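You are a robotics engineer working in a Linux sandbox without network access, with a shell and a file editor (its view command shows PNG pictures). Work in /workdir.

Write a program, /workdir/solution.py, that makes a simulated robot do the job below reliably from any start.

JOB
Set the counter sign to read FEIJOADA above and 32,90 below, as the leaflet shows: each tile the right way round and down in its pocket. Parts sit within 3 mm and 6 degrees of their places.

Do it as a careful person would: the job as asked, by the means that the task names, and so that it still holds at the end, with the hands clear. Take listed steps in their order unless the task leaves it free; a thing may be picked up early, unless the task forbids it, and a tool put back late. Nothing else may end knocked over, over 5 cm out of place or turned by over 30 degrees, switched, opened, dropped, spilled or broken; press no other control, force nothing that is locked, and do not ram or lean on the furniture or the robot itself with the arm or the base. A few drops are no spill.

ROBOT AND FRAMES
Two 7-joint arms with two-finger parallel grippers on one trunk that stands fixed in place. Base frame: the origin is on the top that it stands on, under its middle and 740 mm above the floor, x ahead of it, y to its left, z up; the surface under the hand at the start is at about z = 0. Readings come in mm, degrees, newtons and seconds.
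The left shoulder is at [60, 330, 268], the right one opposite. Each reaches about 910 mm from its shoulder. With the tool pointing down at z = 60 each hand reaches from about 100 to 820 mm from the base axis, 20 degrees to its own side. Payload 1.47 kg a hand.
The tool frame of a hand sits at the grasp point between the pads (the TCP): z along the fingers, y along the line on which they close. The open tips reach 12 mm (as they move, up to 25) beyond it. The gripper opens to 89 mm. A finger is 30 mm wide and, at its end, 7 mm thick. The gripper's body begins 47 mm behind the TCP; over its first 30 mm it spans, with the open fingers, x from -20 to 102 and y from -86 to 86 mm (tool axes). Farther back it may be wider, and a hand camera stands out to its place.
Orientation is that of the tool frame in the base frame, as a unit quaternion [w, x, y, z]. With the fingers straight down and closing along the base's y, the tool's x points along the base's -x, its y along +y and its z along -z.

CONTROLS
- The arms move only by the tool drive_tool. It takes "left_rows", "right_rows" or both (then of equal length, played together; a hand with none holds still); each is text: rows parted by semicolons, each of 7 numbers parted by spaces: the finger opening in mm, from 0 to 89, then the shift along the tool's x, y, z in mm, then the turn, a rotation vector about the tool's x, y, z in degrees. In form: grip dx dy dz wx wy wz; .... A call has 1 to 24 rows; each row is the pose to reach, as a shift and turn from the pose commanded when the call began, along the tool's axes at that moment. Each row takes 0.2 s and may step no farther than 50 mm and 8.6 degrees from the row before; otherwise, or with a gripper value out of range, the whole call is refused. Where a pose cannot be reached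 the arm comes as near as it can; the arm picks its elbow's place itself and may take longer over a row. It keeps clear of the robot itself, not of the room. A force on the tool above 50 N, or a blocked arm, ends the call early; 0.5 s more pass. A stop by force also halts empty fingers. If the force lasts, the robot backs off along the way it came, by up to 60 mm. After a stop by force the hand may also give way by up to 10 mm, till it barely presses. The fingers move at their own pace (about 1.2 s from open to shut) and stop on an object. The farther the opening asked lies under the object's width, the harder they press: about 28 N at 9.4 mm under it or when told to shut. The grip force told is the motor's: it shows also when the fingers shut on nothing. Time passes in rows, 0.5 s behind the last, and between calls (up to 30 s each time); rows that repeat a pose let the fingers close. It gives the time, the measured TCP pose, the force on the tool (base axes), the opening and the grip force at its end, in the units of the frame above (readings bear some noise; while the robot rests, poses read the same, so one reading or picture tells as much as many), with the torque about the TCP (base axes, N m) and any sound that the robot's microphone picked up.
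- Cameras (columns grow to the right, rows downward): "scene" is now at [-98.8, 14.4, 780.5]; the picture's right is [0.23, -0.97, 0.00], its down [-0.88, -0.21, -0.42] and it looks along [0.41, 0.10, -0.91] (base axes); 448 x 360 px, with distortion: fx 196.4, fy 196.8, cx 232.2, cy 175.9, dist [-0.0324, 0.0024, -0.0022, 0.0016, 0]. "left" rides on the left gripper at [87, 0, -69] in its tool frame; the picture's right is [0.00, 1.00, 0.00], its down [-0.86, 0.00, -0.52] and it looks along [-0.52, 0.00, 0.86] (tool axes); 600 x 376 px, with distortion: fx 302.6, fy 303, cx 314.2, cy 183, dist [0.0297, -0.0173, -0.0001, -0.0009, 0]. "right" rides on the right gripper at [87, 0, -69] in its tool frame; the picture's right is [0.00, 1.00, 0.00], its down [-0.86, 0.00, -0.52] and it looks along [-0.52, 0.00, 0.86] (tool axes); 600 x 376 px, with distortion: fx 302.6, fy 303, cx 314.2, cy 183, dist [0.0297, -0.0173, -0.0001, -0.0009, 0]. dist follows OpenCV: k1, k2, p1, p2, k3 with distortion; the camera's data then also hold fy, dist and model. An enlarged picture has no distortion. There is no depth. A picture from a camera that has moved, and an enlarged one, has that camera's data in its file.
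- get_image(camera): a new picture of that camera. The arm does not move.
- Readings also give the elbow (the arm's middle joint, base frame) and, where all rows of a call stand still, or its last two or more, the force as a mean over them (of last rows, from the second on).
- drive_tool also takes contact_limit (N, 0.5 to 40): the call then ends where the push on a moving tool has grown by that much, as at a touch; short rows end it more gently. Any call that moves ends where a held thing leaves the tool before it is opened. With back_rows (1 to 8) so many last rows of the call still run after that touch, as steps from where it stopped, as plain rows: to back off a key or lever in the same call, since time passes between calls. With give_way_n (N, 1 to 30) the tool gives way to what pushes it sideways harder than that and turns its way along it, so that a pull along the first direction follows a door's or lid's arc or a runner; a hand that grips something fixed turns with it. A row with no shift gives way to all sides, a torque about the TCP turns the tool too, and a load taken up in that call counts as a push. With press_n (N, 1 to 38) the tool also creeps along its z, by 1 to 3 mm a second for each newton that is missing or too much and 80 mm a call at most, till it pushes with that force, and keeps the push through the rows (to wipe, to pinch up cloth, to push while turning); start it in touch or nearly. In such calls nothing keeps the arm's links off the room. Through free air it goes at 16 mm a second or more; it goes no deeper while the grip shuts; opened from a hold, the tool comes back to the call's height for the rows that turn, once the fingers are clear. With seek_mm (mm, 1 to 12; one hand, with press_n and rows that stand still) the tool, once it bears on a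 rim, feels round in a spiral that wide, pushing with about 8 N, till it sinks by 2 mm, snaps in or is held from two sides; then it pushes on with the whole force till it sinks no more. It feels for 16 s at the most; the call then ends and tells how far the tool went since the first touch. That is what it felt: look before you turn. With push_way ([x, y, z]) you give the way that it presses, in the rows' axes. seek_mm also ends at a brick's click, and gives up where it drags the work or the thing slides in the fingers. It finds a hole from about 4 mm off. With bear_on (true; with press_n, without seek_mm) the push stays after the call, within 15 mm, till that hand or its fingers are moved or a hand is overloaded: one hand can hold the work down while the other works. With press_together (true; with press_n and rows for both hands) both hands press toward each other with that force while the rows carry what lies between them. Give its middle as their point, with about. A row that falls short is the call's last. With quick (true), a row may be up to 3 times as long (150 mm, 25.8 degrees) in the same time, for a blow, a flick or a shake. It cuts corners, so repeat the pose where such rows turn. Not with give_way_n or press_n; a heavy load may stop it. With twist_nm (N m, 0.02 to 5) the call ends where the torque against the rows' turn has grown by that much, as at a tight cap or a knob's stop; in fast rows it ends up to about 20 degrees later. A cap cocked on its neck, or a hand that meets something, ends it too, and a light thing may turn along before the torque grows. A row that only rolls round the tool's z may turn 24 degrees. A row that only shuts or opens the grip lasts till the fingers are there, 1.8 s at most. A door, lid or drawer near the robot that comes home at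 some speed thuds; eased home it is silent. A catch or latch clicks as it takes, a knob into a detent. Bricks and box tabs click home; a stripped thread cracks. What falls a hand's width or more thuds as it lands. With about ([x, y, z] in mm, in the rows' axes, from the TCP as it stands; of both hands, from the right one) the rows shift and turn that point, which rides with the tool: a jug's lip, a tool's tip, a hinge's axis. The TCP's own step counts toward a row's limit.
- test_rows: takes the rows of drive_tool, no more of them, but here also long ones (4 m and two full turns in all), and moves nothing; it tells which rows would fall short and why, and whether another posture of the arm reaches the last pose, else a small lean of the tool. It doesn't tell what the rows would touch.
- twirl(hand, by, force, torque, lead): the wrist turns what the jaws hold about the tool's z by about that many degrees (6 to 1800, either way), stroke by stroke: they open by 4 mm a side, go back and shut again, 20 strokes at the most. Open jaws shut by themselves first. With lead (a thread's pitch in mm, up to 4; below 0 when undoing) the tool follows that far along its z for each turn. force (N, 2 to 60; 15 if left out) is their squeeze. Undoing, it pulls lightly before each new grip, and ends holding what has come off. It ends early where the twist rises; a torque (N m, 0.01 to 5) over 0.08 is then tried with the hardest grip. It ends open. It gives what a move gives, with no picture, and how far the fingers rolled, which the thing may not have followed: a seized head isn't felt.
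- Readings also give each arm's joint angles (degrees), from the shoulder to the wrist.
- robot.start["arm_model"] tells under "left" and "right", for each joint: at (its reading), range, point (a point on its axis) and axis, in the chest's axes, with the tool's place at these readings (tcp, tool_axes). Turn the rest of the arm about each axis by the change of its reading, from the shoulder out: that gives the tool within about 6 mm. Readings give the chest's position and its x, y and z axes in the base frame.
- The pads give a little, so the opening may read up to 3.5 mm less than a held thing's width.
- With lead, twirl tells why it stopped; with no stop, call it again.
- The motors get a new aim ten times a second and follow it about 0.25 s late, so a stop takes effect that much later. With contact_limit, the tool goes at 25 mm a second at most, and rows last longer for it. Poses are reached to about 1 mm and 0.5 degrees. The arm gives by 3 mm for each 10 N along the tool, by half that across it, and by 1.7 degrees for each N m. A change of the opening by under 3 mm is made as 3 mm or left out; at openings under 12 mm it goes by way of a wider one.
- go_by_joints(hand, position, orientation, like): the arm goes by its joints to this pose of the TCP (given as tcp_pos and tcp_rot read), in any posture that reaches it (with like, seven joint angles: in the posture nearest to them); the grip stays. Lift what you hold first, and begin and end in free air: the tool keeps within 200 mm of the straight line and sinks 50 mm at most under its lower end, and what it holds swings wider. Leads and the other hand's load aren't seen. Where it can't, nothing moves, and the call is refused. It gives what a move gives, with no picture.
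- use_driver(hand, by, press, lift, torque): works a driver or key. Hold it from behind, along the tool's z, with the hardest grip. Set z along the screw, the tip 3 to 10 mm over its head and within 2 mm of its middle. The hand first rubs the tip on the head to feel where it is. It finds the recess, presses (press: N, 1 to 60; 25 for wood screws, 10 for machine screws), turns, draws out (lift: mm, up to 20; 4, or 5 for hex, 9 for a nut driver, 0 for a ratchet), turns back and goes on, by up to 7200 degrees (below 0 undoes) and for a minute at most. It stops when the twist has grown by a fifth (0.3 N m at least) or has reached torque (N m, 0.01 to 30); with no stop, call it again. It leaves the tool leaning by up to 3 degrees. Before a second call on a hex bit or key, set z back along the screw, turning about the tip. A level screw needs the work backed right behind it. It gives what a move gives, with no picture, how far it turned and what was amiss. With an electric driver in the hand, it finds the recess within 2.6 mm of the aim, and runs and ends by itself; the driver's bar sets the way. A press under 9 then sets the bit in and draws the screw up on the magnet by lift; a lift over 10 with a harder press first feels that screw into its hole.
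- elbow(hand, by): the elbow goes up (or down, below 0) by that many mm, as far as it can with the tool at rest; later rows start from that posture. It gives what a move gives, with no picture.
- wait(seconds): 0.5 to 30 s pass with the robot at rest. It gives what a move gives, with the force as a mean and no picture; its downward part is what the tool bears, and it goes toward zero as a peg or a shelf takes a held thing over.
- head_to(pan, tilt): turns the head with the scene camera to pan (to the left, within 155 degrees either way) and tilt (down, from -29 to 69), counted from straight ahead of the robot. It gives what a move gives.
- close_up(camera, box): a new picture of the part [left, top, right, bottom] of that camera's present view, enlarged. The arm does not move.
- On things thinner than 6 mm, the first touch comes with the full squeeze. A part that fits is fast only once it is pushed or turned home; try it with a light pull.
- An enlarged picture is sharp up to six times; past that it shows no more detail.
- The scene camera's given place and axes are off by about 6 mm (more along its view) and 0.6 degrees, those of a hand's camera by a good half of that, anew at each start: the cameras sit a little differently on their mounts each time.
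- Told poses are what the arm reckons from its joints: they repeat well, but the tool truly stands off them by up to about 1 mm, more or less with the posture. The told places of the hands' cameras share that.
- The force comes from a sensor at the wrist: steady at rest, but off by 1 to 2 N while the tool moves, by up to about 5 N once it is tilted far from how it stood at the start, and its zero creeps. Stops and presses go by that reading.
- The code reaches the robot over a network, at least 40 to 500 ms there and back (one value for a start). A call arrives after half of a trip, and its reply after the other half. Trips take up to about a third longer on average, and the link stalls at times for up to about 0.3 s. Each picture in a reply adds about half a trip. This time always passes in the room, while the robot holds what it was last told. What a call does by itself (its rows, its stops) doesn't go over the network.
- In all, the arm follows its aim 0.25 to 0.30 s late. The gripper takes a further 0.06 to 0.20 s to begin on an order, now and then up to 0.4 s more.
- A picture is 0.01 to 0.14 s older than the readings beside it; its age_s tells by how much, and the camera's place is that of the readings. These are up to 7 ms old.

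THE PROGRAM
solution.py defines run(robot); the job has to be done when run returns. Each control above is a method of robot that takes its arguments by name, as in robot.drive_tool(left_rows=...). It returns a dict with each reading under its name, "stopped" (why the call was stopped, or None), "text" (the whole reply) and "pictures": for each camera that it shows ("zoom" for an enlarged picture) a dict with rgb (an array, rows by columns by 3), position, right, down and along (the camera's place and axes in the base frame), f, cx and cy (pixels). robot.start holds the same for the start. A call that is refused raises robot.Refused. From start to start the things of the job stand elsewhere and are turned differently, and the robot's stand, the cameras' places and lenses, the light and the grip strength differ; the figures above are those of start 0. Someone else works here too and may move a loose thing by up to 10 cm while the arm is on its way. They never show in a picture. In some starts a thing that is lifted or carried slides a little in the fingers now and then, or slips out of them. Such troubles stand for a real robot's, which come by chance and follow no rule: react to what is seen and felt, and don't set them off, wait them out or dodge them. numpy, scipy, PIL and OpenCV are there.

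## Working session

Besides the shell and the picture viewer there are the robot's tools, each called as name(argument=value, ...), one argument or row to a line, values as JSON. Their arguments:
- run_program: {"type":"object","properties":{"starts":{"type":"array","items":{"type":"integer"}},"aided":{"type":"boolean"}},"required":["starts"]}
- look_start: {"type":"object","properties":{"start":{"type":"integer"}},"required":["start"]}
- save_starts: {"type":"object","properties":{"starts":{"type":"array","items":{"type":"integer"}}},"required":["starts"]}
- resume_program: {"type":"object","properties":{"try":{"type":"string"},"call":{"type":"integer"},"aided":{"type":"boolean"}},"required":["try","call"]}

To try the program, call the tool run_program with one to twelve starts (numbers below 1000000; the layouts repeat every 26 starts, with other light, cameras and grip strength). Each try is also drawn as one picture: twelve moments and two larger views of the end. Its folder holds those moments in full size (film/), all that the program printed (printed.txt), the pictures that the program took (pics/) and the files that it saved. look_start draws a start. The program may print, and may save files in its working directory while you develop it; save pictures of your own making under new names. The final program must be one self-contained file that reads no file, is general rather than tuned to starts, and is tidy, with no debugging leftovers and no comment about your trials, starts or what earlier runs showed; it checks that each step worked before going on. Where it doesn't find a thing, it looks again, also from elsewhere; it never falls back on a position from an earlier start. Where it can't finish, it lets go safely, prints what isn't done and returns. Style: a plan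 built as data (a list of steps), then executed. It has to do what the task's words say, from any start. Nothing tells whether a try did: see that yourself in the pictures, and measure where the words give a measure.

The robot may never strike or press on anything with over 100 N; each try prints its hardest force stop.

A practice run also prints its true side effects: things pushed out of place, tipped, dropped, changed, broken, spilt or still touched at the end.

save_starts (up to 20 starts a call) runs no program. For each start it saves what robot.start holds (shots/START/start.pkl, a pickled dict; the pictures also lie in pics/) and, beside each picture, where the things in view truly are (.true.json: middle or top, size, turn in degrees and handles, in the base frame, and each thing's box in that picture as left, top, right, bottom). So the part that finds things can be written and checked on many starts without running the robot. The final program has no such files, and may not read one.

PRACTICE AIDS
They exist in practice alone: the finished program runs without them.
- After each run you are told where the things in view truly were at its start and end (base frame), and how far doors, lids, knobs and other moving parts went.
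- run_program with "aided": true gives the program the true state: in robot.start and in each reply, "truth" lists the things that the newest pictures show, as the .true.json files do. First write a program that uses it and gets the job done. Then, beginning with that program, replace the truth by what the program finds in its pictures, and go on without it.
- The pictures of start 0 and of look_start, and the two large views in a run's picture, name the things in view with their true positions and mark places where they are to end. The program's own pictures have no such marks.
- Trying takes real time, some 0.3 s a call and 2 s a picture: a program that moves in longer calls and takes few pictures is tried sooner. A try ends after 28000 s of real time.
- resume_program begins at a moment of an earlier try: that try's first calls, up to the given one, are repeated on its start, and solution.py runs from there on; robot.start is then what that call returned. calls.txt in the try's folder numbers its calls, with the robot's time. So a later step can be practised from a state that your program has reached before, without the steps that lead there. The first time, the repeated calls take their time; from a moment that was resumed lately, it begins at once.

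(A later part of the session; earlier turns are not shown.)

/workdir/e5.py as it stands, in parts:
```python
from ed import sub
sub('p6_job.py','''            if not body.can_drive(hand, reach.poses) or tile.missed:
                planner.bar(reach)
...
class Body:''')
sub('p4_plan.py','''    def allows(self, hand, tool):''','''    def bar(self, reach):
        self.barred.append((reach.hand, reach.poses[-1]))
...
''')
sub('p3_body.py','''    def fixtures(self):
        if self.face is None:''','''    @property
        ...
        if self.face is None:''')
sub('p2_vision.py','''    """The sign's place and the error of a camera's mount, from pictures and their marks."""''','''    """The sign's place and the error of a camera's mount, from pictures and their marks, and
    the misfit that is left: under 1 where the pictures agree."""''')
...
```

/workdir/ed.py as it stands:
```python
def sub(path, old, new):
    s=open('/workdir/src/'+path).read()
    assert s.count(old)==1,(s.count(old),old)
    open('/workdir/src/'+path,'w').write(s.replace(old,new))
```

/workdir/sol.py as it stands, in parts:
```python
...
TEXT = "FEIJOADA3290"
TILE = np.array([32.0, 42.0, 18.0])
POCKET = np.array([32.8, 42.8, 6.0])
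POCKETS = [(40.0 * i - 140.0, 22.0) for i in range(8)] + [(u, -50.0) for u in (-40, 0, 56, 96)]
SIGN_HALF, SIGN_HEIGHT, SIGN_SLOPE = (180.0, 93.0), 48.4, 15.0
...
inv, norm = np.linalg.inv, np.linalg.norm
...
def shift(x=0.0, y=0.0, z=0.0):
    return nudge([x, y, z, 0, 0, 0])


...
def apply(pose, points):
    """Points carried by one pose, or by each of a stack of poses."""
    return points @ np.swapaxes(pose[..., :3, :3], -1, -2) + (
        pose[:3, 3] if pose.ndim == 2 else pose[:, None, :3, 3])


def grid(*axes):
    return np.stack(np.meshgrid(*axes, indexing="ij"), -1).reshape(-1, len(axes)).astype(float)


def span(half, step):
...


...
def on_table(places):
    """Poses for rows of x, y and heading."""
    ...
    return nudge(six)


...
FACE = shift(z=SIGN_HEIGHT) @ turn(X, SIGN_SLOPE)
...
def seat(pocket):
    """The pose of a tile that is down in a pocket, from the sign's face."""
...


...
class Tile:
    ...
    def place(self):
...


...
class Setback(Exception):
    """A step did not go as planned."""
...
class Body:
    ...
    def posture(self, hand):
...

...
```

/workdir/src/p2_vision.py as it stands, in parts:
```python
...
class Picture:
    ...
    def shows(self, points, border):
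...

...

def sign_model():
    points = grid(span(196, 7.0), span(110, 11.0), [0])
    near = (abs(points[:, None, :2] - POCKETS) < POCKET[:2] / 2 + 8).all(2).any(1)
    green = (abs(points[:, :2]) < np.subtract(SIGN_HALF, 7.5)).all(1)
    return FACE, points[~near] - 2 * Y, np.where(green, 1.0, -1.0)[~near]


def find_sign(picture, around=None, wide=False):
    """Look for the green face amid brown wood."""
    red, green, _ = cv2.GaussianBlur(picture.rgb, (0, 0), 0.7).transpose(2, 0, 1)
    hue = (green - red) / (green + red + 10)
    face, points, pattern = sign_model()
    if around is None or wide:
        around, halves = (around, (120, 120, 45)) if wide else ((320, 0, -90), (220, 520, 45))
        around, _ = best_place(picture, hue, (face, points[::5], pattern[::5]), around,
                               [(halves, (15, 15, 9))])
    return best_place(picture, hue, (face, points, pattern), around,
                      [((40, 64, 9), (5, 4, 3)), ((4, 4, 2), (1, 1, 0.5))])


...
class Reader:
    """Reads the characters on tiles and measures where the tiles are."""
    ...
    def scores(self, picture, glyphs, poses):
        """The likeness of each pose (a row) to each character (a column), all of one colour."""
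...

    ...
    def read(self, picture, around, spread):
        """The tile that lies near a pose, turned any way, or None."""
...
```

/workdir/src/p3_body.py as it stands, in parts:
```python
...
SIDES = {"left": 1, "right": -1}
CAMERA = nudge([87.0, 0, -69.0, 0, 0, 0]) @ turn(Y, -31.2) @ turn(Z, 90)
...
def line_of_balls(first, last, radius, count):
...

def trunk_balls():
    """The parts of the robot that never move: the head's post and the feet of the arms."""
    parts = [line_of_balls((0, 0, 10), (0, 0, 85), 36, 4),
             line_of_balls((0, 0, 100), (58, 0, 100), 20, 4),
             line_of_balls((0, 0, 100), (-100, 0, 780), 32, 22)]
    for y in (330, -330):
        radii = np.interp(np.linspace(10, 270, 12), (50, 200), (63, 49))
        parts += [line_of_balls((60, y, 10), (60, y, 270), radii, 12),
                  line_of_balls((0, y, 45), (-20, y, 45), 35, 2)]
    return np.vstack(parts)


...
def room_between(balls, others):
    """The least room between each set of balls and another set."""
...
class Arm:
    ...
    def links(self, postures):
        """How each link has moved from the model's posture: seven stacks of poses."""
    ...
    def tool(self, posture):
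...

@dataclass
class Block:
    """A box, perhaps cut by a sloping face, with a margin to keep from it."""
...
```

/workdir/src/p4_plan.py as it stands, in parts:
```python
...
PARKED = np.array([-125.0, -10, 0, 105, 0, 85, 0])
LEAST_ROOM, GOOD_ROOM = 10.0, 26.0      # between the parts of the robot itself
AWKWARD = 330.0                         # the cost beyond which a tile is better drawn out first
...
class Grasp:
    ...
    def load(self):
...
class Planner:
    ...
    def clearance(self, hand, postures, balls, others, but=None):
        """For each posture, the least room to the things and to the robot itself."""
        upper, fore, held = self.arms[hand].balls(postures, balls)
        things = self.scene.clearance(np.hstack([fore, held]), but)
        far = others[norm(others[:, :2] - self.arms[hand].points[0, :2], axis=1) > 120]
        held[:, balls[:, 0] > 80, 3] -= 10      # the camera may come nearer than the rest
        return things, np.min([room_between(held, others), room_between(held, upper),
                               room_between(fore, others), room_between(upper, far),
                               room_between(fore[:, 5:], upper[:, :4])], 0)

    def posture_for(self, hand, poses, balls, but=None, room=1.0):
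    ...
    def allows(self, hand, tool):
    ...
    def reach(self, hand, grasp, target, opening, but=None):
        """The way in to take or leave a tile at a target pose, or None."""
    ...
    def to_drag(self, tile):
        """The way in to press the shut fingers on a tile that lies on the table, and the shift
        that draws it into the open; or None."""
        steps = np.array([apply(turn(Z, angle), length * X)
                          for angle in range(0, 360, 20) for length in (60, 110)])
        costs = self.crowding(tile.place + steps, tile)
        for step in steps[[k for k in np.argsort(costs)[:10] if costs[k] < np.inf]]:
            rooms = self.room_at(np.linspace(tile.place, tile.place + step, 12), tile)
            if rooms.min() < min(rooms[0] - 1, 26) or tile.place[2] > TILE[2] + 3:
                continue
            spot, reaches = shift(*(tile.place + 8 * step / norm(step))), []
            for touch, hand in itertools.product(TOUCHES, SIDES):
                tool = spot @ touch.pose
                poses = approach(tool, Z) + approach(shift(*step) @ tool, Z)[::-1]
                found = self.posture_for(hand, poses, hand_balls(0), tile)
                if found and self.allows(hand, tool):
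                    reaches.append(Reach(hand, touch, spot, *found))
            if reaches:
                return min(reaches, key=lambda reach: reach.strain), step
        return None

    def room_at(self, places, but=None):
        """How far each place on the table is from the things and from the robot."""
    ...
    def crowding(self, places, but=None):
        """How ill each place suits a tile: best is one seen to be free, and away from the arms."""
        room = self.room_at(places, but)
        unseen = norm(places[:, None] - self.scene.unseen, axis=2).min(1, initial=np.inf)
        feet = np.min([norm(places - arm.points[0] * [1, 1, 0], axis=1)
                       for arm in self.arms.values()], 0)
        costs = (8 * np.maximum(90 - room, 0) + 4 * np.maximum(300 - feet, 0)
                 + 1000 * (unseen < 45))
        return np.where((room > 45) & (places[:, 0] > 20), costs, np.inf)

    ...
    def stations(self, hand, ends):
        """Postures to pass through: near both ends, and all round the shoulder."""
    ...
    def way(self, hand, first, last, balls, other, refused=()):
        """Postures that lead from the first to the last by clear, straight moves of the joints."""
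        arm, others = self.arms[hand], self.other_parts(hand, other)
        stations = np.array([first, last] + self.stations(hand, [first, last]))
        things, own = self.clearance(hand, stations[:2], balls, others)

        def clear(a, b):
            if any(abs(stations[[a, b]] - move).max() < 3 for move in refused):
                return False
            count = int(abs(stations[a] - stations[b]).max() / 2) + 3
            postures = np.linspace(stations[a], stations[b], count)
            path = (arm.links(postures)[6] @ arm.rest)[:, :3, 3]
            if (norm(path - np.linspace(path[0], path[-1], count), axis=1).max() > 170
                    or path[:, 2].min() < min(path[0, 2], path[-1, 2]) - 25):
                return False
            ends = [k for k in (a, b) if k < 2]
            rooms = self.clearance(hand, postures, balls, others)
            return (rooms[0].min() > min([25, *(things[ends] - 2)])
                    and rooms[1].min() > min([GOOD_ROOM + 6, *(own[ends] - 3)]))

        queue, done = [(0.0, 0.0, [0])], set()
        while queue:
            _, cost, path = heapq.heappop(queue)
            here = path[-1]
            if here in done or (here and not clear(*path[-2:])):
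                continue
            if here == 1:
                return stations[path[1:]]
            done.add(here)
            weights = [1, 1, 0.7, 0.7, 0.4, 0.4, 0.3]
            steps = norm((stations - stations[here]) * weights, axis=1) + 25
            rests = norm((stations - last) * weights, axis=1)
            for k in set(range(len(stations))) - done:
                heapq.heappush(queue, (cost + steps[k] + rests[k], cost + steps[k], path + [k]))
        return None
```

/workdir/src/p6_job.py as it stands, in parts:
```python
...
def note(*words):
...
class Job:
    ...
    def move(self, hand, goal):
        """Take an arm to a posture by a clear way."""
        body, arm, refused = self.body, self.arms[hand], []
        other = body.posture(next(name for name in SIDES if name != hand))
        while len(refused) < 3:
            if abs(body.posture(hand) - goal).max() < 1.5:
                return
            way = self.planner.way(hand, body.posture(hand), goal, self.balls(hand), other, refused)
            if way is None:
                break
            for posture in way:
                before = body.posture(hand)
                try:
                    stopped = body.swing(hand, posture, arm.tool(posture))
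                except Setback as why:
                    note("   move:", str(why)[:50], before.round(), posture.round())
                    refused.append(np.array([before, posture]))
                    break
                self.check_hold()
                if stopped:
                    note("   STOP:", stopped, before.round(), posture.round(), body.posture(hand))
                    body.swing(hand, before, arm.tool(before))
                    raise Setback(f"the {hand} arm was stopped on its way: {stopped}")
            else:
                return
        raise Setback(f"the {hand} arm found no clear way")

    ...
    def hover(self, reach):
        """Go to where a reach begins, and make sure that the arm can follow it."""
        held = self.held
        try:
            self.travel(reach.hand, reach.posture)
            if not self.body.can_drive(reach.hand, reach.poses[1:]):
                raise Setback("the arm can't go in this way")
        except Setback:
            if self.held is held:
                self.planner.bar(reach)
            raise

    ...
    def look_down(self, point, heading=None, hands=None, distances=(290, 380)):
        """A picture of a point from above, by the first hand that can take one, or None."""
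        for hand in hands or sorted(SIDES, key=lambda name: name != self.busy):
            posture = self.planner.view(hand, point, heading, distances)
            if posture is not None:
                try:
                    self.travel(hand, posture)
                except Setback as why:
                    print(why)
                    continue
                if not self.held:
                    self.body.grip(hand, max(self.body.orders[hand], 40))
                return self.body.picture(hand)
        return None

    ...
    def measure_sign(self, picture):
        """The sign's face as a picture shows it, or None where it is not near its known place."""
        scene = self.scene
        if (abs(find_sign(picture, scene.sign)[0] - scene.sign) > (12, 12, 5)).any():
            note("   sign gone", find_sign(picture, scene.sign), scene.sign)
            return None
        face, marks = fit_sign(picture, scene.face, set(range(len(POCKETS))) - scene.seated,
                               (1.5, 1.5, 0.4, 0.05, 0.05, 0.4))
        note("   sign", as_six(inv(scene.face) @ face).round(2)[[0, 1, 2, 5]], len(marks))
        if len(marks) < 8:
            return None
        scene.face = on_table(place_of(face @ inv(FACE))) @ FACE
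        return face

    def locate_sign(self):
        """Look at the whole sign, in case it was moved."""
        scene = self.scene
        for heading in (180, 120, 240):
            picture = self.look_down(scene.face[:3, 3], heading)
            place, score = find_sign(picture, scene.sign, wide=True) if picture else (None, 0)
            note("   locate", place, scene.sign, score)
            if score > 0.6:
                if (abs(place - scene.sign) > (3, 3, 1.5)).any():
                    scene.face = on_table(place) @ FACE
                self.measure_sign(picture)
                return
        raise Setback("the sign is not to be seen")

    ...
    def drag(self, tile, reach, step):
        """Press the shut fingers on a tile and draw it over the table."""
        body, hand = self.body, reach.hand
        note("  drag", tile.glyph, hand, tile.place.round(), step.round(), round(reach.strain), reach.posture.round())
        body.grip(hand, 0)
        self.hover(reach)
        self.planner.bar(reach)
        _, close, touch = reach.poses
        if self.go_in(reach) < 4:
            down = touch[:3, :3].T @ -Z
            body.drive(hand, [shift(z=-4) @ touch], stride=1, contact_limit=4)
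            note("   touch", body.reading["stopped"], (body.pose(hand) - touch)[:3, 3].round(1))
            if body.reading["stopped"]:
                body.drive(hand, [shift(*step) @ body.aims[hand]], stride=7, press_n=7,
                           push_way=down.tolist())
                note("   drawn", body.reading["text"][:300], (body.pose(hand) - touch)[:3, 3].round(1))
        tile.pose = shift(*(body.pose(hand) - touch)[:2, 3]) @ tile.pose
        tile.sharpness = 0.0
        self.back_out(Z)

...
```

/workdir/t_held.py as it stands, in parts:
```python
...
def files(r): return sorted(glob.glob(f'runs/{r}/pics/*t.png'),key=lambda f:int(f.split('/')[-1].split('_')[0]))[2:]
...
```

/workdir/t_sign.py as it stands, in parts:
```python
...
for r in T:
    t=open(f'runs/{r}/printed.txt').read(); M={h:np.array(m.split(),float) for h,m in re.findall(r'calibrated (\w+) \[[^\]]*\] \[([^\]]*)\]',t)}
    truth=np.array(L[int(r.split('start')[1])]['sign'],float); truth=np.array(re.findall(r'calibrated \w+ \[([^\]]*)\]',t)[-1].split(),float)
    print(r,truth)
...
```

```bash
cd /workdir && cat > e6.py <<'E'
from ed import sub
sub('p3_body.py','''        radii = np.interp(np.linspace(10, 270, 12), (50, 200), (63, 49))
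        parts += [line_of_balls((60, y, 10), (60, y, 270), radii, 12),
                  line_of_balls((0, y, 45), (-20, y, 45), 35, 2)]
''','''        parts += [line_of_balls((60, y, 105), (60, y, 270), np.linspace(57, 48, 8), 8)]
        parts += [line_of_balls((x, y, 10), (x, y, 82), 57, 4) for x in (30, 53, 76)]
''')
sub('p4_plan.py','LEAST_ROOM, GOOD_ROOM = 10.0, 26.0 ','LEAST_ROOM, GOOD_ROOM = 7.0, 19.0  ')
sub('p4_plan.py','''        return things, np.min([room_between(held, others), room_between(held, upper),
                               room_between(fore, others), room_between(upper, far),
                               room_between(fore[:, 5:], upper[:, :4])], 0)
''','''        links = np.min([room_between(held, upper), room_between(fore, others),
                        room_between(upper, far), room_between(fore[:, 5:], upper[:, :4])], 0)
        return things, np.minimum(room_between(held, others), links - 6)
''')
sub('p4_plan.py','min([GOOD_ROOM + 6,','min([GOOD_ROOM + 8,')
sub('p4_plan.py','''        costs = self.crowding(tile.place + steps, tile)
        for step in steps[[k for k in np.argsort(costs)[:10] if costs[k] < np.inf]]:
            rooms = self.room_at(np.linspace(tile.place, tile.place + step, 12), tile)
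            if rooms.min() < min(rooms[0] - 1, 26) or tile.place[2] > TILE[2] + 3:
                continue
            spot, reaches = shift(*(tile.place + 8 * step / norm(step))), []
''','''        costs = self.crowding(tile.place + steps, tile) / 2
        best, limit = None, np.inf if tile.place[2] < TILE[2] + 3 else 0
        for cost, step in sorted(zip(costs, steps), key=lambda pair: pair[0])[:12]:
            rooms = self.room_at(np.linspace(tile.place, tile.place + step, 12), tile)
            if cost + 60 >= limit or rooms.min() < min(rooms[0] - 1, 26):
                continue
            spot = shift(*(tile.place + 8 * step / norm(step)))
''')
sub('p4_plan.py','''                if found and self.allows(hand, tool):
                    reaches.append(Reach(hand, touch, spot, *found))
            if reaches:
                return min(reaches, key=lambda reach: reach.strain), step
        return None
''','''                if found and cost + found[1] < limit and self.allows(hand, tool):
                    best, limit = (Reach(hand, touch, spot, *found), step), cost + found[1]
        return best
''')
sub('p4_plan.py','''                 + 1000 * (unseen < 45))''','''                 + 500 * (unseen < 45))''')
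sub('p4_plan.py','''            if any(abs(stations[[a, b]] - move).max() < 3 for move in refused):
                return False
            count = int(abs(stations[a] - stations[b]).max() / 2) + 3
            postures = np.linspace(stations[a], stations[b], count)
            path = (arm.links(postures)[6] @ arm.rest)[:, :3, 3]
''','''            if any(abs(leg - move).max() < 12 for leg in legs(stations[[a, b]]) for move in refused):
                return False
            count = int(abs(stations[a] - stations[b]).max() / 2) + 3
            postures = np.linspace(stations[a], stations[b], count)
            path = (arm.links(postures)[6] @ arm.rest)[:, :3, 3]
''')
sub('p4_plan.py','''                return stations[path[1:]]''','''                return legs(stations[path])''')
sub('p4_plan.py','''        """Postures that lead from the first to the last by clear, straight moves of the joints."""''','''        """Clear, straight moves of the joints that lead from the first posture to the last."""''')
sub('p4_plan.py','''@dataclass
class Reach:''','''def legs(postures):
    """The moves from each posture to the next, with the long ones cut into pieces."""
    cuts = [np.linspace(a, b, int(abs(b - a).max() / 150) + 2)
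            for a, b in zip(postures, postures[1:])]
    return [cut[k:k + 2] for cut in cuts for k in range(len(cut) - 1)]


@dataclass
class Reach:''')
sub('p6_job.py','''            for posture in way:
                before = body.posture(hand)
                try:''','''            for before, posture in way:
                try:''')
sub('p6_job.py','while len(refused) < 3:','while len(refused) < 4:')
sub('p6_job.py','''        for hand in hands or sorted(SIDES, key=lambda name: name != self.busy):
''','''        hands = hands or sorted(SIDES, key=lambda name: name != self.busy)
        for hand in hands[:1] if self.held else hands:
''')
sub('p6_job.py','''raise Setback("the arm can't go in this way")''','''note("   ", self.body.reading["text"][:130])
                raise Setback("the arm can't go in this way")''')
sub('p6_job.py','''note("   drawn", body.reading["text"][:300], ''','''note("   drawn", body.reading["stopped"], ''')
sub('p6_job.py','''note("   touch", body.reading["stopped"], ''','''note("   touch", bool(body.reading["stopped"]), ''')
sub('p2_vision.py','''def sign_model():
    points = grid(span(196, 7.0), span(110, 11.0), [0])
    near = (abs(points[:, None, :2] - POCKETS) < POCKET[:2] / 2 + 8).all(2).any(1)
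    green = (abs(points[:, :2]) < np.subtract(SIGN_HALF, 7.5)).all(1)
    return FACE, points[~near] - 2 * Y, np.where(green, 1.0, -1.0)[~near]


def find_sign(picture, around=None, wide=False):
    """Look for the green face amid brown wood."""
''','''def sign_model(filled):
    points = grid(span(196, 7.0), span(110, 11.0), [0])
    beyond = (abs(points[:, None, :2] - POCKETS) - POCKET[:2] / 2).max(2)
    green = (abs(points[:, :2] + (0, 2)) < np.subtract(SIGN_HALF, 7.5)).all(1)
    pattern = np.where(beyond.min(1) < 0, 0.0, np.where(green, 1.0, -1.0))
    free = (beyond[:, list(filled)] > 8).all(1)
    return FACE, points[free], pattern[free]


def find_sign(picture, around=None, filled=(), wide=False):
    """Look for the green face with its grey pockets, amid brown wood."""
''')
sub('p2_vision.py','face, points, pattern = sign_model()','face, points, pattern = sign_model(filled)')
sub('p2_vision.py','points[::5], pattern[::5]','points[::2], pattern[::2]')
sub('p6_job.py','if (abs(find_sign(picture, scene.sign)[0] - scene.sign)','if (abs(find_sign(picture, scene.sign, scene.seated)[0] - scene.sign)')
sub('p6_job.py','find_sign(picture, scene.sign), scene.sign)','find_sign(picture, scene.sign, scene.seated), scene.sign)')
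sub('p6_job.py','find_sign(picture, scene.sign, wide=True) if picture else (None, 0)','(find_sign(picture, scene.sign, scene.seated, wide=True) if picture\n                            else (None, 0))')
E
python3 e6.py && python3 build.py && cat > t_sign2.py <<'E'
from t_held import *
import re,sol,time
# every picture that shows the sign: narrow and wide search against the calibrated place
for r in sys.argv[1:]:
    t=open(f'runs/{r}/printed.txt').read(); M={h:np.array(m.split(),float) for h,m in re.findall(r'calibrated (\w+) \[[^\]]*\] \[([^\]]*)\]',t)}
    truth=np.array(re.findall(r'calibrated \w+ \[([^\]]*)\]',t)[-1].split(),float); rd=Reader(); face=on_table(truth)@FACE; filled=set(); N=[];W=[]
    for f in files(r):
        p=load(f,M); c=face[:3,3]; d=apply(inv(p.pose),c); tool=p.told@inv(CAMERA); l=apply(inv(face),tool[:3,3])
        for k in set(range(12))-filled:
            if p.shows((face@seat(k))[None,:3,3],20)[0] and rd.scores(p,TEXT[k],face@seat(k)@on_table(grid(span(4,2.),span(4,2.),[0]))).max()>.85: filled.add(k)
        if abs(d[0])<15 and abs(d[1])<15 and d[2]>250:
            q,s=find_sign(p,truth+[60,-70,20],filled,wide=True); W.append(f'{f.split("/")[-1][:-4]}{(q-truth).round(1)}{s:.2f}')
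        elif (abs(l[:2])<(190,80)).all() and l[2]<110:
            q,s=find_sign(p,truth,filled); N.append(np.r_[q-truth,s,len(filled),int(f.split("/")[-1].split('_')[0])])
    N=np.array(N); print(r,*W); print('  close',len(N),abs(N[:,:3]).max(0),N[:,3].min(),N[(abs(N[:,:3])>(6,6,2.5)).any(1)].tolist()[:6])
E
python3 t_sign2.py 017_start0 017_start12 015_start1 > /tmp/a.txt & python3 t_sign2.py 015_start0 015_start2 015_start5 > /tmp/b.txt; wait; cat /tmp/a.txt /tmp/b.txt
```

```text
017_start0 018_right[ 1. -1.  0.]0.88 022_right[-1.   0.  -0.5]0.94 026_right[ 0.  -1.  -0.5]0.89 034_left[-1.  2.  0.]0.89 038_left[-1.  0.  0.]0.93 042_left[ 1. -1.  0.]0.88 168_left[-2.  -1.  -0.5]0.71 179_right[ 0.   0.  -0.5]0.89 462_left[-5.  2.  0.]0.71 474_right[ 0.   1.  -0.5]0.86
  close 6 [1.  3.  0.5] 0.49545932670356674 []
017_start12 018_right[-1.  0.  0.]0.89 022_right[-2.  -1.  -0.5]0.93 034_left[0. 1. 0.]0.88 038_left[-1.   0.   0.5]0.93 042_left[ 1. -1.  0.]0.88 182_left[-1. -1.  0.]0.93
  close 10 [4. 3. 1.] 0.5892394845853544 []
015_start1 017_right[-1.  0.  0.]0.89 021_right[-1.  -1.  -0.5]0.93 025_right[-1.  -2.  -0.5]0.86 036_left[-1.  1.  0.]0.88 040_left[-1.  0.  0.]0.94 044_left[ 1.   0.  -0.5]0.88 887_left[-2.  0. -1.]0.94 891_left[-2.  1. -1.]0.88 894_left[-1.   1.   0.5]0.86 948_left[-6.  0. -2.]0.94
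  close 25 [9.  5.  1.5] 0.40961177584896435 [[-9.0, 0.0, -1.0, 0.6143495881213762, 11.0, 907.0], [-8.0, 0.0, -1.0, 0.6190845943020371, 11.0, 931.0], [-7.0, -2.0, 0.0, 0.6502821400062173, 12.0, 939.0]]
015_start0 018_right[ 0. -1.  0.]0.88 022_right[-1.   0.  -0.5]0.94 026_right[ 0. -1.  0.]0.89 034_left[-1.  2.  0.]0.89 038_left[-2.  0.  0.]0.93 042_left[ 1.   0.  -0.5]0.88 572_left[-3.  1. -1.]0.93 575_left[-3.  0.  0.]0.88 578_left[-1.   0.  -0.5]0.86 581_left[-3.  2. -1.]0.92
  close 25 [4.  5.  1.5] 0.4391654623855596 []
015_start2 017_right[0. 2. 0.]0.88 021_right[-1.   2.  -0.5]0.93 025_right[ 0.   0.  -0.5]0.86 033_left[ 1. -1.  0.]0.88 037_left[-1.  0.  0.]0.92 041_left[-1. -2.  0.]0.88 531_left[-3.  1. -1.]0.93 555_left[-3.  0. -1.]0.93
  close 26 [6. 8. 2.] 0.43050015077619375 [[-4.0, 8.0, -0.5, 0.6460531486839287, 11.0, 545.0]]
015_start5 017_right[-1.  1.  0.]0.88 021_right[-2.   0.  -0.5]0.93 025_right[-2.   0.   0.5]0.84 035_left[-1.  3.  0.]0.87 039_left[-2. -1.  0.]0.93 043_left[0. 0. 0.]0.87 624_left[-2.  -1.  -0.5]0.69 631_left[-3. -1.  0.]0.69 638_left[-2.  -1.  -0.5]0.69 645_left[-6.  0.  0.]0.69 653_left[-4.  -1.  -0.5]0.68 660_left[-2.  -1.  -0.5]0.69 667_left[-4. -1.  0.]0.68 674_left[-2.  -1.  -0.5]0.69 681_left[-2.  -1.  -0.5]0.69 688_left[-2. -2.  0.]0.69 696_left[-2.  -1.  -0.5]0.69 703_left[-2.  -1.  -0.5]0.69 714_left[-2. -1.  0.]0.93 731_left[-2.  -1.  -0.5]0.79 756_left[-2. -2.  0.]0.81 763_left[0. 2. 0.]0.80 771_left[-1. -2.  0.]0.80 778_left[-1. -2.  0.]0.80 785_left[ 0. -2.  0.]0.81 792_left[-1.  -1.  -0.5]0.81 799_left[-1. -2.  0.]0.81 806_left[-1. -2.  0.]0.80 814_left[-1. -2.  0.]0.81 1057_right[-2. -1.  0.]0.91
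  close 51 [ 6.  65.   4.5] 0.4403657323550103 [[-3.0, -62.0, 0.0, 0.4808010002743334, 8.0, 495.0], [-1.0, 37.0, -2.5, 0.48303249530202014, 8.0, 518.0], [-2.0, -65.0, 0.5, 0.5081091694455431, 8.0, 541.0], [-5.0, -63.0, -1.0, 0.4707275973391992, 8.0, 565.0], [-2.0, -16.0, 0.0, 0.5358878899661416, 8.0, 590.0], [-1.0, 51.0, -1.5, 0.4528227317735609, 9.0, 621.0]]
```

```bash
cd /workdir; ls; wc -l src/*; cat build.py; cat src/p0_head.py src/p1_geom.py
```

```text
build.py
dev1.py
dev2.py
dev3.py
dev4.py
devlib.py
e1.py
e2.py
e3.py
e4.py
e5.py
e6.py
ed.py
glyphs.pkl
glyphs.py
kin.py
layouts.pkl
main.py
meas1.py
meas2.py
meas3.py
meas4.py
mkdata.py
mont.py
pics
runs
shots
sol.py
solution.py
src
src_v1
start0
t_bias.py
t_col.py
t_col2.py
t_dr.py
t_held.py
t_m.py
t_ph.py
t_plan.py
t_sc.py
t_sc2.py
t_sc3.py
t_sc4.py
t_sc5.py
t_sc6.py
t_sign.py
t_sign2.py
t_vis.py
t_w.py
t_way.py
view
   50 src/glyph_block.txt
   32 src/p0_head.py
   81 src/p1_geom.py
  322 src/p2_vision.py
  232 src/p3_body.py
  288 src/p4_plan.py
   91 src/p5_hands.py
  527 src/p6_job.py
 1623 total
import glob,sys
s=''.join(open(f).read() for f in sorted(glob.glob('/workdir/src/p*.py')))
s=s.replace('@GLYPHS@\n',open('/workdir/src/glyph_block.txt').read())
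open('/workdir/sol.py','w').write(s)
if len(sys.argv)>1:
    for f in sys.argv[1:]:
        if f!='final': s+='\n\n'+open(f).read()
    open('/workdir/solution.py','w').write(s)
"""Set the counter sign to read FEIJOADA above and 32,90 below.

The hand cameras find the sign and read the tiles. Each tile is then gripped by its top and
bottom edge, measured in the hand, felt into its pocket and looked at again. A tile that cannot
go straight to its pocket is first laid down on a free part of the table.
Lengths are in mm and angles in degrees; a pose is a 4 x 4 matrix.
"""
import heapq
import itertools
from dataclasses import dataclass

import cv2
import numpy as np
from scipy.ndimage import grey_closing
from scipy.optimize import least_squares
from scipy.spatial.transform import Rotation

# ------------------------------------------------------------------------------ the things

TEXT = "FEIJOADA3290"
TILE = np.array([32.0, 42.0, 18.0])
POCKET = np.array([32.8, 42.8, 6.0])
POCKETS = [(40.0 * i - 140.0, 22.0) for i in range(8)] + [(u, -50.0) for u in (-40, 0, 56, 96)]
SIGN_HALF, SIGN_HEIGHT, SIGN_SLOPE = (180.0, 93.0), 48.4, 15.0
SHEET_WIDTH, SHEET_LENGTH, SHEET_SLOPE, LEAFLET_DEPTH = 420.0, 304.0, 60.0, 193.0
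EITHER_WAY_UP = "IO0"

# Outlines of the characters about the middle of a tile, in twentieths of a millimetre.
GLYPHS = {
@GLYPHS@
}

# ------------------------------------------------------------------------------ geometry

X, Y, Z = np.eye(3)
inv, norm = np.linalg.inv, np.linalg.norm


def nudge(six):
    """The pose (or poses) for a shift followed by a rotation vector."""
    six = np.asarray(six, float)
    pose = np.tile(np.eye(4), six.shape[:-1] + (1, 1))
    pose[..., :3, :3] = Rotation.from_rotvec(six[..., 3:], degrees=True).as_matrix()
    pose[..., :3, 3] = six[..., :3]
    return pose


def as_six(pose):
    return np.r_[pose[:3, 3], Rotation.from_matrix(pose[:3, :3]).as_rotvec(degrees=True)]


def shift(x=0.0, y=0.0, z=0.0):
    return nudge([x, y, z, 0, 0, 0])


def turn(axis, angle):
    return nudge(np.r_[0, 0, 0, axis * angle])


def apply(pose, points):
    """Points carried by one pose, or by each of a stack of poses."""
    return points @ np.swapaxes(pose[..., :3, :3], -1, -2) + (
        pose[:3, 3] if pose.ndim == 2 else pose[:, None, :3, 3])


def grid(*axes):
    return np.stack(np.meshgrid(*axes, indexing="ij"), -1).reshape(-1, len(axes)).astype(float)


def span(half, step):
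    return np.arange(-int(half / step), int(half / step) + 1) * step


def apart(a, b):
    """Distance and angle between two poses."""
    six = as_six(inv(a) @ b)
    return norm(six[:3]), norm(six[3:])


def on_table(places):
    """Poses for rows of x, y and heading."""
    places = np.asarray(places, float)
    six = np.zeros(places.shape[:-1] + (6,))
    six[..., [0, 1, 5]] = places
    return nudge(six)


def place_of(pose):
    return np.r_[pose[:2, 3], np.degrees(np.arctan2(pose[1, 0], pose[0, 0]))]


# The sign's face and the leaflet's sheet, from their places on the table: x along the writing,
# y up the page, z out of it. A tile has the same axes, from the middle of its printed face.
FACE = shift(z=SIGN_HEIGHT) @ turn(X, SIGN_SLOPE)
SHEET = shift(y=-LEAFLET_DEPTH / 2, z=2.0) @ turn(X, SHEET_SLOPE)


def seat(pocket):
    """The pose of a tile that is down in a pocket, from the sign's face."""
    return shift(*POCKETS[pocket], TILE[2] - POCKET[2])


@dataclass(eq=False)
class Tile:
    glyph: str
    pose: np.ndarray
    sharpness: float = 0.0      # pixels per millimetre of the picture that it was read in

    @property
    def place(self):
        return self.pose[:3, 3]
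```

```bash
cd /workdir; cat src/p2_vision.py
```

```text
# ------------------------------------------------------------------------------ seeing


class Picture:
    """A camera's picture, with its told pose and the pose corrected by its mount's error."""

    def __init__(self, data, camera, mount):
        self.data, self.camera = data, camera
        self.rgb = np.asarray(data["rgb"], np.float32)
        red, green, blue = self.rgb.transpose(2, 0, 1)
        self.green, self.yellow = green.copy(), np.maximum(green - 0.8 * blue, 0)
        self.told = shift(*data["position"])
        axes = np.array([data["right"], data["down"], data["along"]], float).T
        self.told[:3, :3] = Rotation.from_matrix(axes).as_matrix()
        self.pose = self.told @ nudge(mount)

    def showing(self, glyph):
        """The image in which a character stands out best from its tile."""
        return self.yellow if glyph.isdigit() else self.green

    def pixels(self, local):
        """Pixels of points in the camera's axes; far off the picture for what it can't see."""
        data = self.data
        depth = np.maximum(local[..., 2], 1.0)
        x, y = local[..., 0] / depth, local[..., 1] / depth
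        r2 = x * x + y * y
        k1, k2, p1, p2, k3 = (float(k) for k in data.get("dist", (0, 0, 0, 0, 0)))
        gain = 1 + r2 * (k1 + r2 * (k2 + r2 * k3))
        u = x * gain + 2 * p1 * x * y + p2 * (r2 + 2 * x * x)
        v = y * gain + 2 * p2 * x * y + p1 * (r2 + 2 * y * y)
        pixels = np.stack([data["f"] * u + data["cx"],
                           data.get("fy", data["f"]) * v + data["cy"]], -1)
        pixels[(r2 > 3) | (depth <= 1)] = -1e4
        return pixels

    def project(self, pose, points):
        return self.pixels(apply((inv(self.pose) @ pose).astype(points.dtype), points))

    def shows(self, points, border):
        pixels = self.project(np.eye(4), points)
        return ((pixels > border) & (pixels + border < self.green.shape[::-1])).all(1)

    def sharpness(self, point):
        return self.data["f"] / norm(point - self.pose[:3, 3])


def sample(image, pixels):
    """The image at a two-dimensional array of pixels; NaN beyond its border."""
    return cv2.remap(image, pixels.astype(np.float32), None, cv2.INTER_LINEAR,
                     borderMode=cv2.BORDER_CONSTANT, borderValue=(np.nan,) * 3)


def likeness(picture, image, poses, points, patterns, prepare=None):
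    """Correlation of the image with each pattern (a column) laid at each pose (a row)."""
    patterns = patterns - patterns.mean(0)
    patterns = (patterns / norm(patterns, axis=0)).astype(np.float32)
    scores = []
    for first in range(0, len(poses), 2000):
        seen = sample(image, picture.project(poses[first:first + 2000],
                                             points.astype(np.float32)))
        inside, seen = np.isfinite(seen), np.nan_to_num(seen)
        seen = (prepare(seen) if prepare else seen) * inside
        seen = (seen - seen.sum(1, keepdims=True) / (inside.sum(1, keepdims=True) + 1e-6)) * inside
        scores.append(seen @ patterns / (norm(seen, axis=1, keepdims=True) + 1e-3))
    return np.vstack(scores)


def best_place(picture, image, model, around, searches):
    """The place on the table (x, y, heading) where a patterned face fits best, and how well."""
    face, points, pattern = model
    for halves, steps in searches:
        places = around + grid(*(span(half, step) for half, step in zip(halves, steps)))
        scores = likeness(picture, image, on_table(places) @ face, points, pattern[:, None])[:, 0]
        around = places[scores.argmax()]
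    return around, scores.max()


def sign_model(filled):
    points = grid(span(196, 7.0), span(110, 11.0), [0])
    beyond = (abs(points[:, None, :2] - POCKETS) - POCKET[:2] / 2).max(2)
    green = (abs(points[:, :2] + (0, 2)) < np.subtract(SIGN_HALF, 7.5)).all(1)
    pattern = np.where(beyond.min(1) < 0, 0.0, np.where(green, 1.0, -1.0))
    free = (beyond[:, list(filled)] > 8).all(1)
    return FACE, points[free], pattern[free]


def find_sign(picture, around=None, filled=(), wide=False):
    """Look for the green face with its grey pockets, amid brown wood."""
    red, green, _ = cv2.GaussianBlur(picture.rgb, (0, 0), 0.7).transpose(2, 0, 1)
    hue = (green - red) / (green + red + 10)
    face, points, pattern = sign_model(filled)
    if around is None or wide:
        around, halves = (around, (120, 120, 45)) if wide else ((320, 0, -90), (220, 520, 45))
        around, _ = best_place(picture, hue, (face, points[::2], pattern[::2]), around,
                               [(halves, (15, 15, 9))])
    return best_place(picture, hue, (face, points, pattern), around,
                      [((40, 64, 9), (5, 4, 3)), ((4, 4, 2), (1, 1, 0.5))])


def find_leaflet(picture, sign_place):
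    """Look behind the sign for the border of the white sheet."""
    points, pattern = [], []
    for depth, value in ((22, 1), (6, 1), (-7, -1), (-22, -1)):
        half, top = SHEET_WIDTH / 2 - depth, SHEET_LENGTH - depth
        ring = np.vstack([grid(np.linspace(-half, half, 20), [depth, top], [0]),
                          grid([-half, half], np.linspace(depth, top, 14), [0])])
        points.append(ring)
        pattern += [value] * len(ring)
    return best_place(picture, picture.rgb.min(2), (SHEET, np.vstack(points), np.array(pattern)),
                      sign_place + [290, 0, 0],
                      [((160, 260, 36), (14, 14, 6)), ((14, 14, 6), (2, 2, 1))])


def find_wall(picture, leaflet_place):
    """How far ahead the wooden top ends, to both sides of the leaflet."""
    xs, ys = leaflet_place[0] + np.arange(0, 400, 4.0), np.arange(280, 420, 10.0)
    points = grid(xs, leaflet_place[1] + np.r_[-ys, ys], [0]).reshape(len(xs), -1, 3)
    red, green, _ = np.nan_to_num(sample(picture.rgb, picture.project(np.eye(4), points))).T
    wood = (red > 1.05 * green).mean(0)
    return xs[np.argmax(np.cumsum(wood - wood[:20].mean() / 2))]


def edges_of(rings, step):
    """Points along closed outlines, each with the direction to the right of the line."""
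    points, normals = [], []
    for ring in rings:
        for a, b in zip(ring, np.roll(ring, -1, 0)):
            length = norm(b - a)
            count = int(length / step)
            for part in (np.arange(count) + 1) / (count + 1):
                points.append([*(a + part * (b - a)), 0.0])
                normals.append([(b - a)[1] / length, (a - b)[0] / length, 0.0])
    return np.array(points).reshape(-1, 3), np.array(normals).reshape(-1, 3)


def find_marks(picture, image, pose, edges, reach):
    """Where dark-to-bright edges truly lie: rows of model point, pixel and pixel-to-mm normal."""
    points, normals = edges
    if len(points) == 0:
        return np.zeros((0, 7))
    sides = np.cross(Z, normals)
    blur = max(0.8 / picture.sharpness(apply(pose, points).mean(0)), 0.4)
    step, edge = blur / 4, 6
    across = span(reach + edge * step, step)
    lines = points[:, None] + across[:, None] * normals[:, None]
    values = np.mean([sample(image, picture.project(pose, lines + t * sides[:, None]))
                      for t in (-0.8, 0.0, 0.8)], 0)
    whole, values = np.isfinite(values).all(1), np.nan_to_num(values)
    slope = cv2.GaussianBlur(np.gradient(values, axis=1), (13, 1), 2.5)
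    rows, best = np.arange(len(points)), slope[:, edge:-edge].argmax(1) + edge
    before, peak, after = (slope[rows, best + k] for k in (-1, 0, 1))
    dark, bright = values[rows, best - edge], values[rows, best + edge]
    good = whole & (bright > 1.25 * dark + 4) & (peak > np.maximum(before, after))
    offset = across[best] + step * (after - before) / (2 * (2 * peak - before - after) + 1e-9)
    found = (points + offset[:, None] * normals)[good]
    pixel = picture.project(pose, found)
    along = picture.project(pose, found + sides[good]) - pixel
    normal = along[:, ::-1] * [-1, 1] / norm(along, axis=1, keepdims=True)
    return np.c_[points[good], pixel, normal / picture.sharpness(pose[:3, 3])]


def misses(picture, seen_from_camera, marks):
    """How far each mark lies off the model's edge, in mm across the line of sight."""
    pixels = picture.pixels(apply(seen_from_camera, marks[:, :3]))
    return ((pixels - marks[:, 3:5]) * marks[:, 5:7]).sum(1)


def settle(picture, image, pose, edges, spread, reaches):
    """Move a pose, within a spread for each of its six freedoms, till its edges fit."""
    spread = np.asarray(spread, float)
    free, six, to_camera = spread > 0, np.zeros(6), inv(picture.pose) @ pose
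    noise = 0.1 + 0.3 / picture.sharpness(pose[:3, 3])
    for reach in reaches:
        marks = find_marks(picture, image, pose @ nudge(six), edges, reach)
        if len(marks) < 8:
            break

        def errors(values):
            six[free] = values
            off = misses(picture, to_camera @ nudge(six), marks) / noise
            return np.r_[off / (1 + off * off / 4) ** 0.25, values / spread[free]]

        six[free] = least_squares(errors, six[free], max_nfev=12, xtol=1e-3).x
    return pose @ nudge(six)


def fit_sign(picture, face, pockets, spread):
    """The sign's face as a picture shows it, and the marks on the rims of some empty pockets."""
    corners = np.array([[-1, -1], [1, -1], [1, 1], [-1, 1]]) * POCKET[:2] / 2
    edges = edges_of([corners + POCKETS[k] for k in pockets], 7.0)
    red, green, _ = cv2.blur(picture.rgb, (3, 3)).transpose(2, 0, 1)
    painted = cv2.erode(np.uint8(green > 1.12 * red), np.ones((2, 2)))
    image = np.where(cv2.dilate(painted, np.ones((17, 17))), picture.green, np.nan)
    face = settle(picture, image, face, edges, spread, (4, 2.5, 1.5))
    marks = find_marks(picture, image, face, edges, 1.5)
    return face, marks[abs(misses(picture, inv(picture.pose) @ face, marks)) < 0.8]


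def fit_mount(views, sign):
    """The sign's place and the error of a camera's mount, from pictures and their marks, and
    the misfit that is left: under 1 where the pictures agree."""
    spread = np.r_[[3.5] * 3, [0.35] * 3, ([0.4] * 3 + [0.06] * 3) * len(views)]

    def errors(values):
        face, (mount, *wobbles) = on_table(values[:3]) @ FACE, nudge(values[3:].reshape(-1, 6))
        off = np.concatenate([misses(picture, inv(picture.told @ mount @ wobble) @ face, marks)
                              for (picture, marks), wobble in zip(views, wobbles)])
        return np.r_[off / 0.4, values[3:] / spread]

    fit = least_squares(errors, np.r_[sign, 0 * spread], max_nfev=20)
    return fit.x[:3], fit.x[3:9], np.sqrt(np.mean(fit.fun ** 2))


class Reader:
    """Reads the characters on tiles and measures where the tiles are."""

    RAISED = 1.1        # how far the characters stand out of the face
    POINTS = grid(span(14, 1.75), span(19, 1.9), [-RAISED / 2])

    def __init__(self):
        self.edges, self.patterns = {}, {}
        for name, text in GLYPHS.items():
            rings = [np.array([pair.split(",") for pair in ring.split()], float) / 20
                     for ring in text.split("|")]
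            ink = np.zeros((420, 320), np.float32)
            cv2.fillPoly(ink, [np.int32(np.round(ring * 10 + (160, 210))) for ring in rings], 1.0)
            ink = cv2.GaussianBlur(ink, (0, 0), 10)
            self.patterns[name] = -sample(ink, self.POINTS[None, :, :2] * 10 + (160, 210))[0]
            areas = [cv2.contourArea(np.float32(ring), True) for ring in rings]
            rings = [ring if (area > 0) == (abs(area) == max(np.abs(areas))) else ring[::-1]
                     for ring, area in zip(rings, areas)]
            self.edges[name] = edges_of(rings, 2.0)

    @staticmethod
    def without_shadows(faces):
        """The brightness of each point of some faces, against the ground around it."""
        faces = faces.reshape(-1, 17, 21)
        return (faces / (grey_closing(faces, (1, 6, 6)) + 5)).reshape(len(faces), -1)

    def scores(self, picture, glyphs, poses):
        """The likeness of each pose (a row) to each character (a column), all of one colour."""
        patterns = np.array([self.patterns[glyph] for glyph in glyphs]).T
        return likeness(picture, picture.showing(glyphs[0]), poses, self.POINTS, patterns,
                        self.without_shadows)

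    def outline(self, picture, glyph, pose):
        """The edges of a raised character as the camera sees it: the near ones at their foot."""
        points, normals = self.edges[glyph]
        near = ((apply(inv(pose), picture.pose[:3, 3]) - points) * normals).sum(1) > 0
        return points - np.outer(near, self.RAISED * Z), normals

    def fit(self, picture, glyph, pose, spread):
        return settle(picture, picture.showing(glyph), pose, self.outline(picture, glyph, pose),
                      spread, (2.5, 1.5, 1.0))

    def score(self, picture, glyph, pose):
        """How well a tile with this character, in its colours, shows at this pose: up to 1."""
        colours = sample(picture.rgb, picture.project(pose, self.POINTS[None]))[0]
        if not np.isfinite(colours).all():
            return 0.0
        red, green, blue = colours[self.patterns[glyph] > -0.1].T
        yellow, painted = np.median(blue) < 0.76 * np.median(green), green > 1.2 * red + 5
        if yellow != glyph.isdigit() or painted.mean() > 0.12:
            return 0.0
        edges = self.outline(picture, glyph, pose)
        marks = find_marks(picture, picture.showing(glyph), pose, edges, 1.5)
        off = misses(picture, inv(picture.pose) @ pose, marks)
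        met = (abs(off) < 0.3 + 0.3 / picture.sharpness(pose[:3, 3])).sum() / len(edges[0])
        return (self.scores(picture, glyph, pose[None])[0, 0] + met) / 2

    def is_plain(self, picture, tile):
        """Whether the ground around a character is of one shade, unlike that around a groove."""
        ground = self.POINTS[self.patterns[tile.glyph] > -0.05]
        shades = sample(picture.green, picture.project(tile.pose, ground[None]))
        return np.percentile(shades, 10) > 0.55 * np.percentile(shades, 90)

    def spots(self, picture, plane, halves):
        """Points on a plane where dark strokes lie on a white or yellow ground."""
        us, vs = span(halves[0], 1.5), span(halves[1], 1.5)
        points = grid(us, vs, [0]).astype(np.float32).reshape(len(us), len(vs), 3)
        view = np.nan_to_num(sample(picture.rgb, picture.project(plane, points)))
        disc = cv2.getStructuringElement(cv2.MORPH_ELLIPSE, (9, 9))
        red, green, blue = cv2.morphologyEx(view, cv2.MORPH_CLOSE, disc).transpose(2, 0, 1)
        white, spots = (blue > 0.66 * red) & (green < 1.2 * red), []
        for glare in (0, 0.12):
            yellow = (blue < (0.45 + glare) * green) & (green > 0.6 * red)
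            ink = (view[..., 1] < (0.6 + glare) * green) & (green > 45) & (white | yellow)
            density = cv2.GaussianBlur(np.float32(ink), (0, 0), 5.5)
            peaks = (density > 0.11) & (density == cv2.dilate(density, np.ones((15, 15))))
            spots += [spot for spot in points[peaks] if all(norm(spot - old) > 4 for old in spots)]
        return apply(plane, np.array(spots, float).reshape(-1, 3))

    def read(self, picture, around, spread):
        """The tile that lies near a pose, turned any way, or None."""
        poses = around @ on_table(grid(span(6, 2.0), span(6, 2.0), np.arange(0, 360, 12.0)))
        colours = sample(picture.rgb, picture.project(around, self.POINTS[None] / 2))[0]
        _, green, blue = np.nan_to_num(colours).mean(0)
        glyphs = [glyph for glyph in GLYPHS if glyph.isdigit() == (blue < 0.82 * green)]
        scores = self.scores(picture, glyphs, poses)
        best, best_score = None, 0.8
        for column in np.argsort(-scores.max(0))[:3]:
            if scores[:, column].max() > max(0.55, scores.max() - 0.15):
                glyph = glyphs[column]
                pose = self.fit(picture, glyph, poses[scores[:, column].argmax()], spread)
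                score = self.score(picture, glyph, pose)
                if score > best_score:
                    best, best_score = Tile(glyph, pose, picture.sharpness(pose[:3, 3])), score
        return best

    def tiles(self, picture, plane, halves, wanted, spread=(9, 9, 0, 0, 0, 30)):
        """The tiles whose faces lie in a plane, at spots that pass the test `wanted`."""
        found = []
        for spot in self.spots(picture, plane, halves):
            if wanted(spot) and all(norm(spot - tile.place) > 20 for tile in found):
                around = plane.copy()
                around[:3, 3] = spot
                tile = self.read(picture, around, spread)
                if tile and all(norm(tile.place - other.place) > 20 for other in found):
                    found.append(tile)
        return found
```

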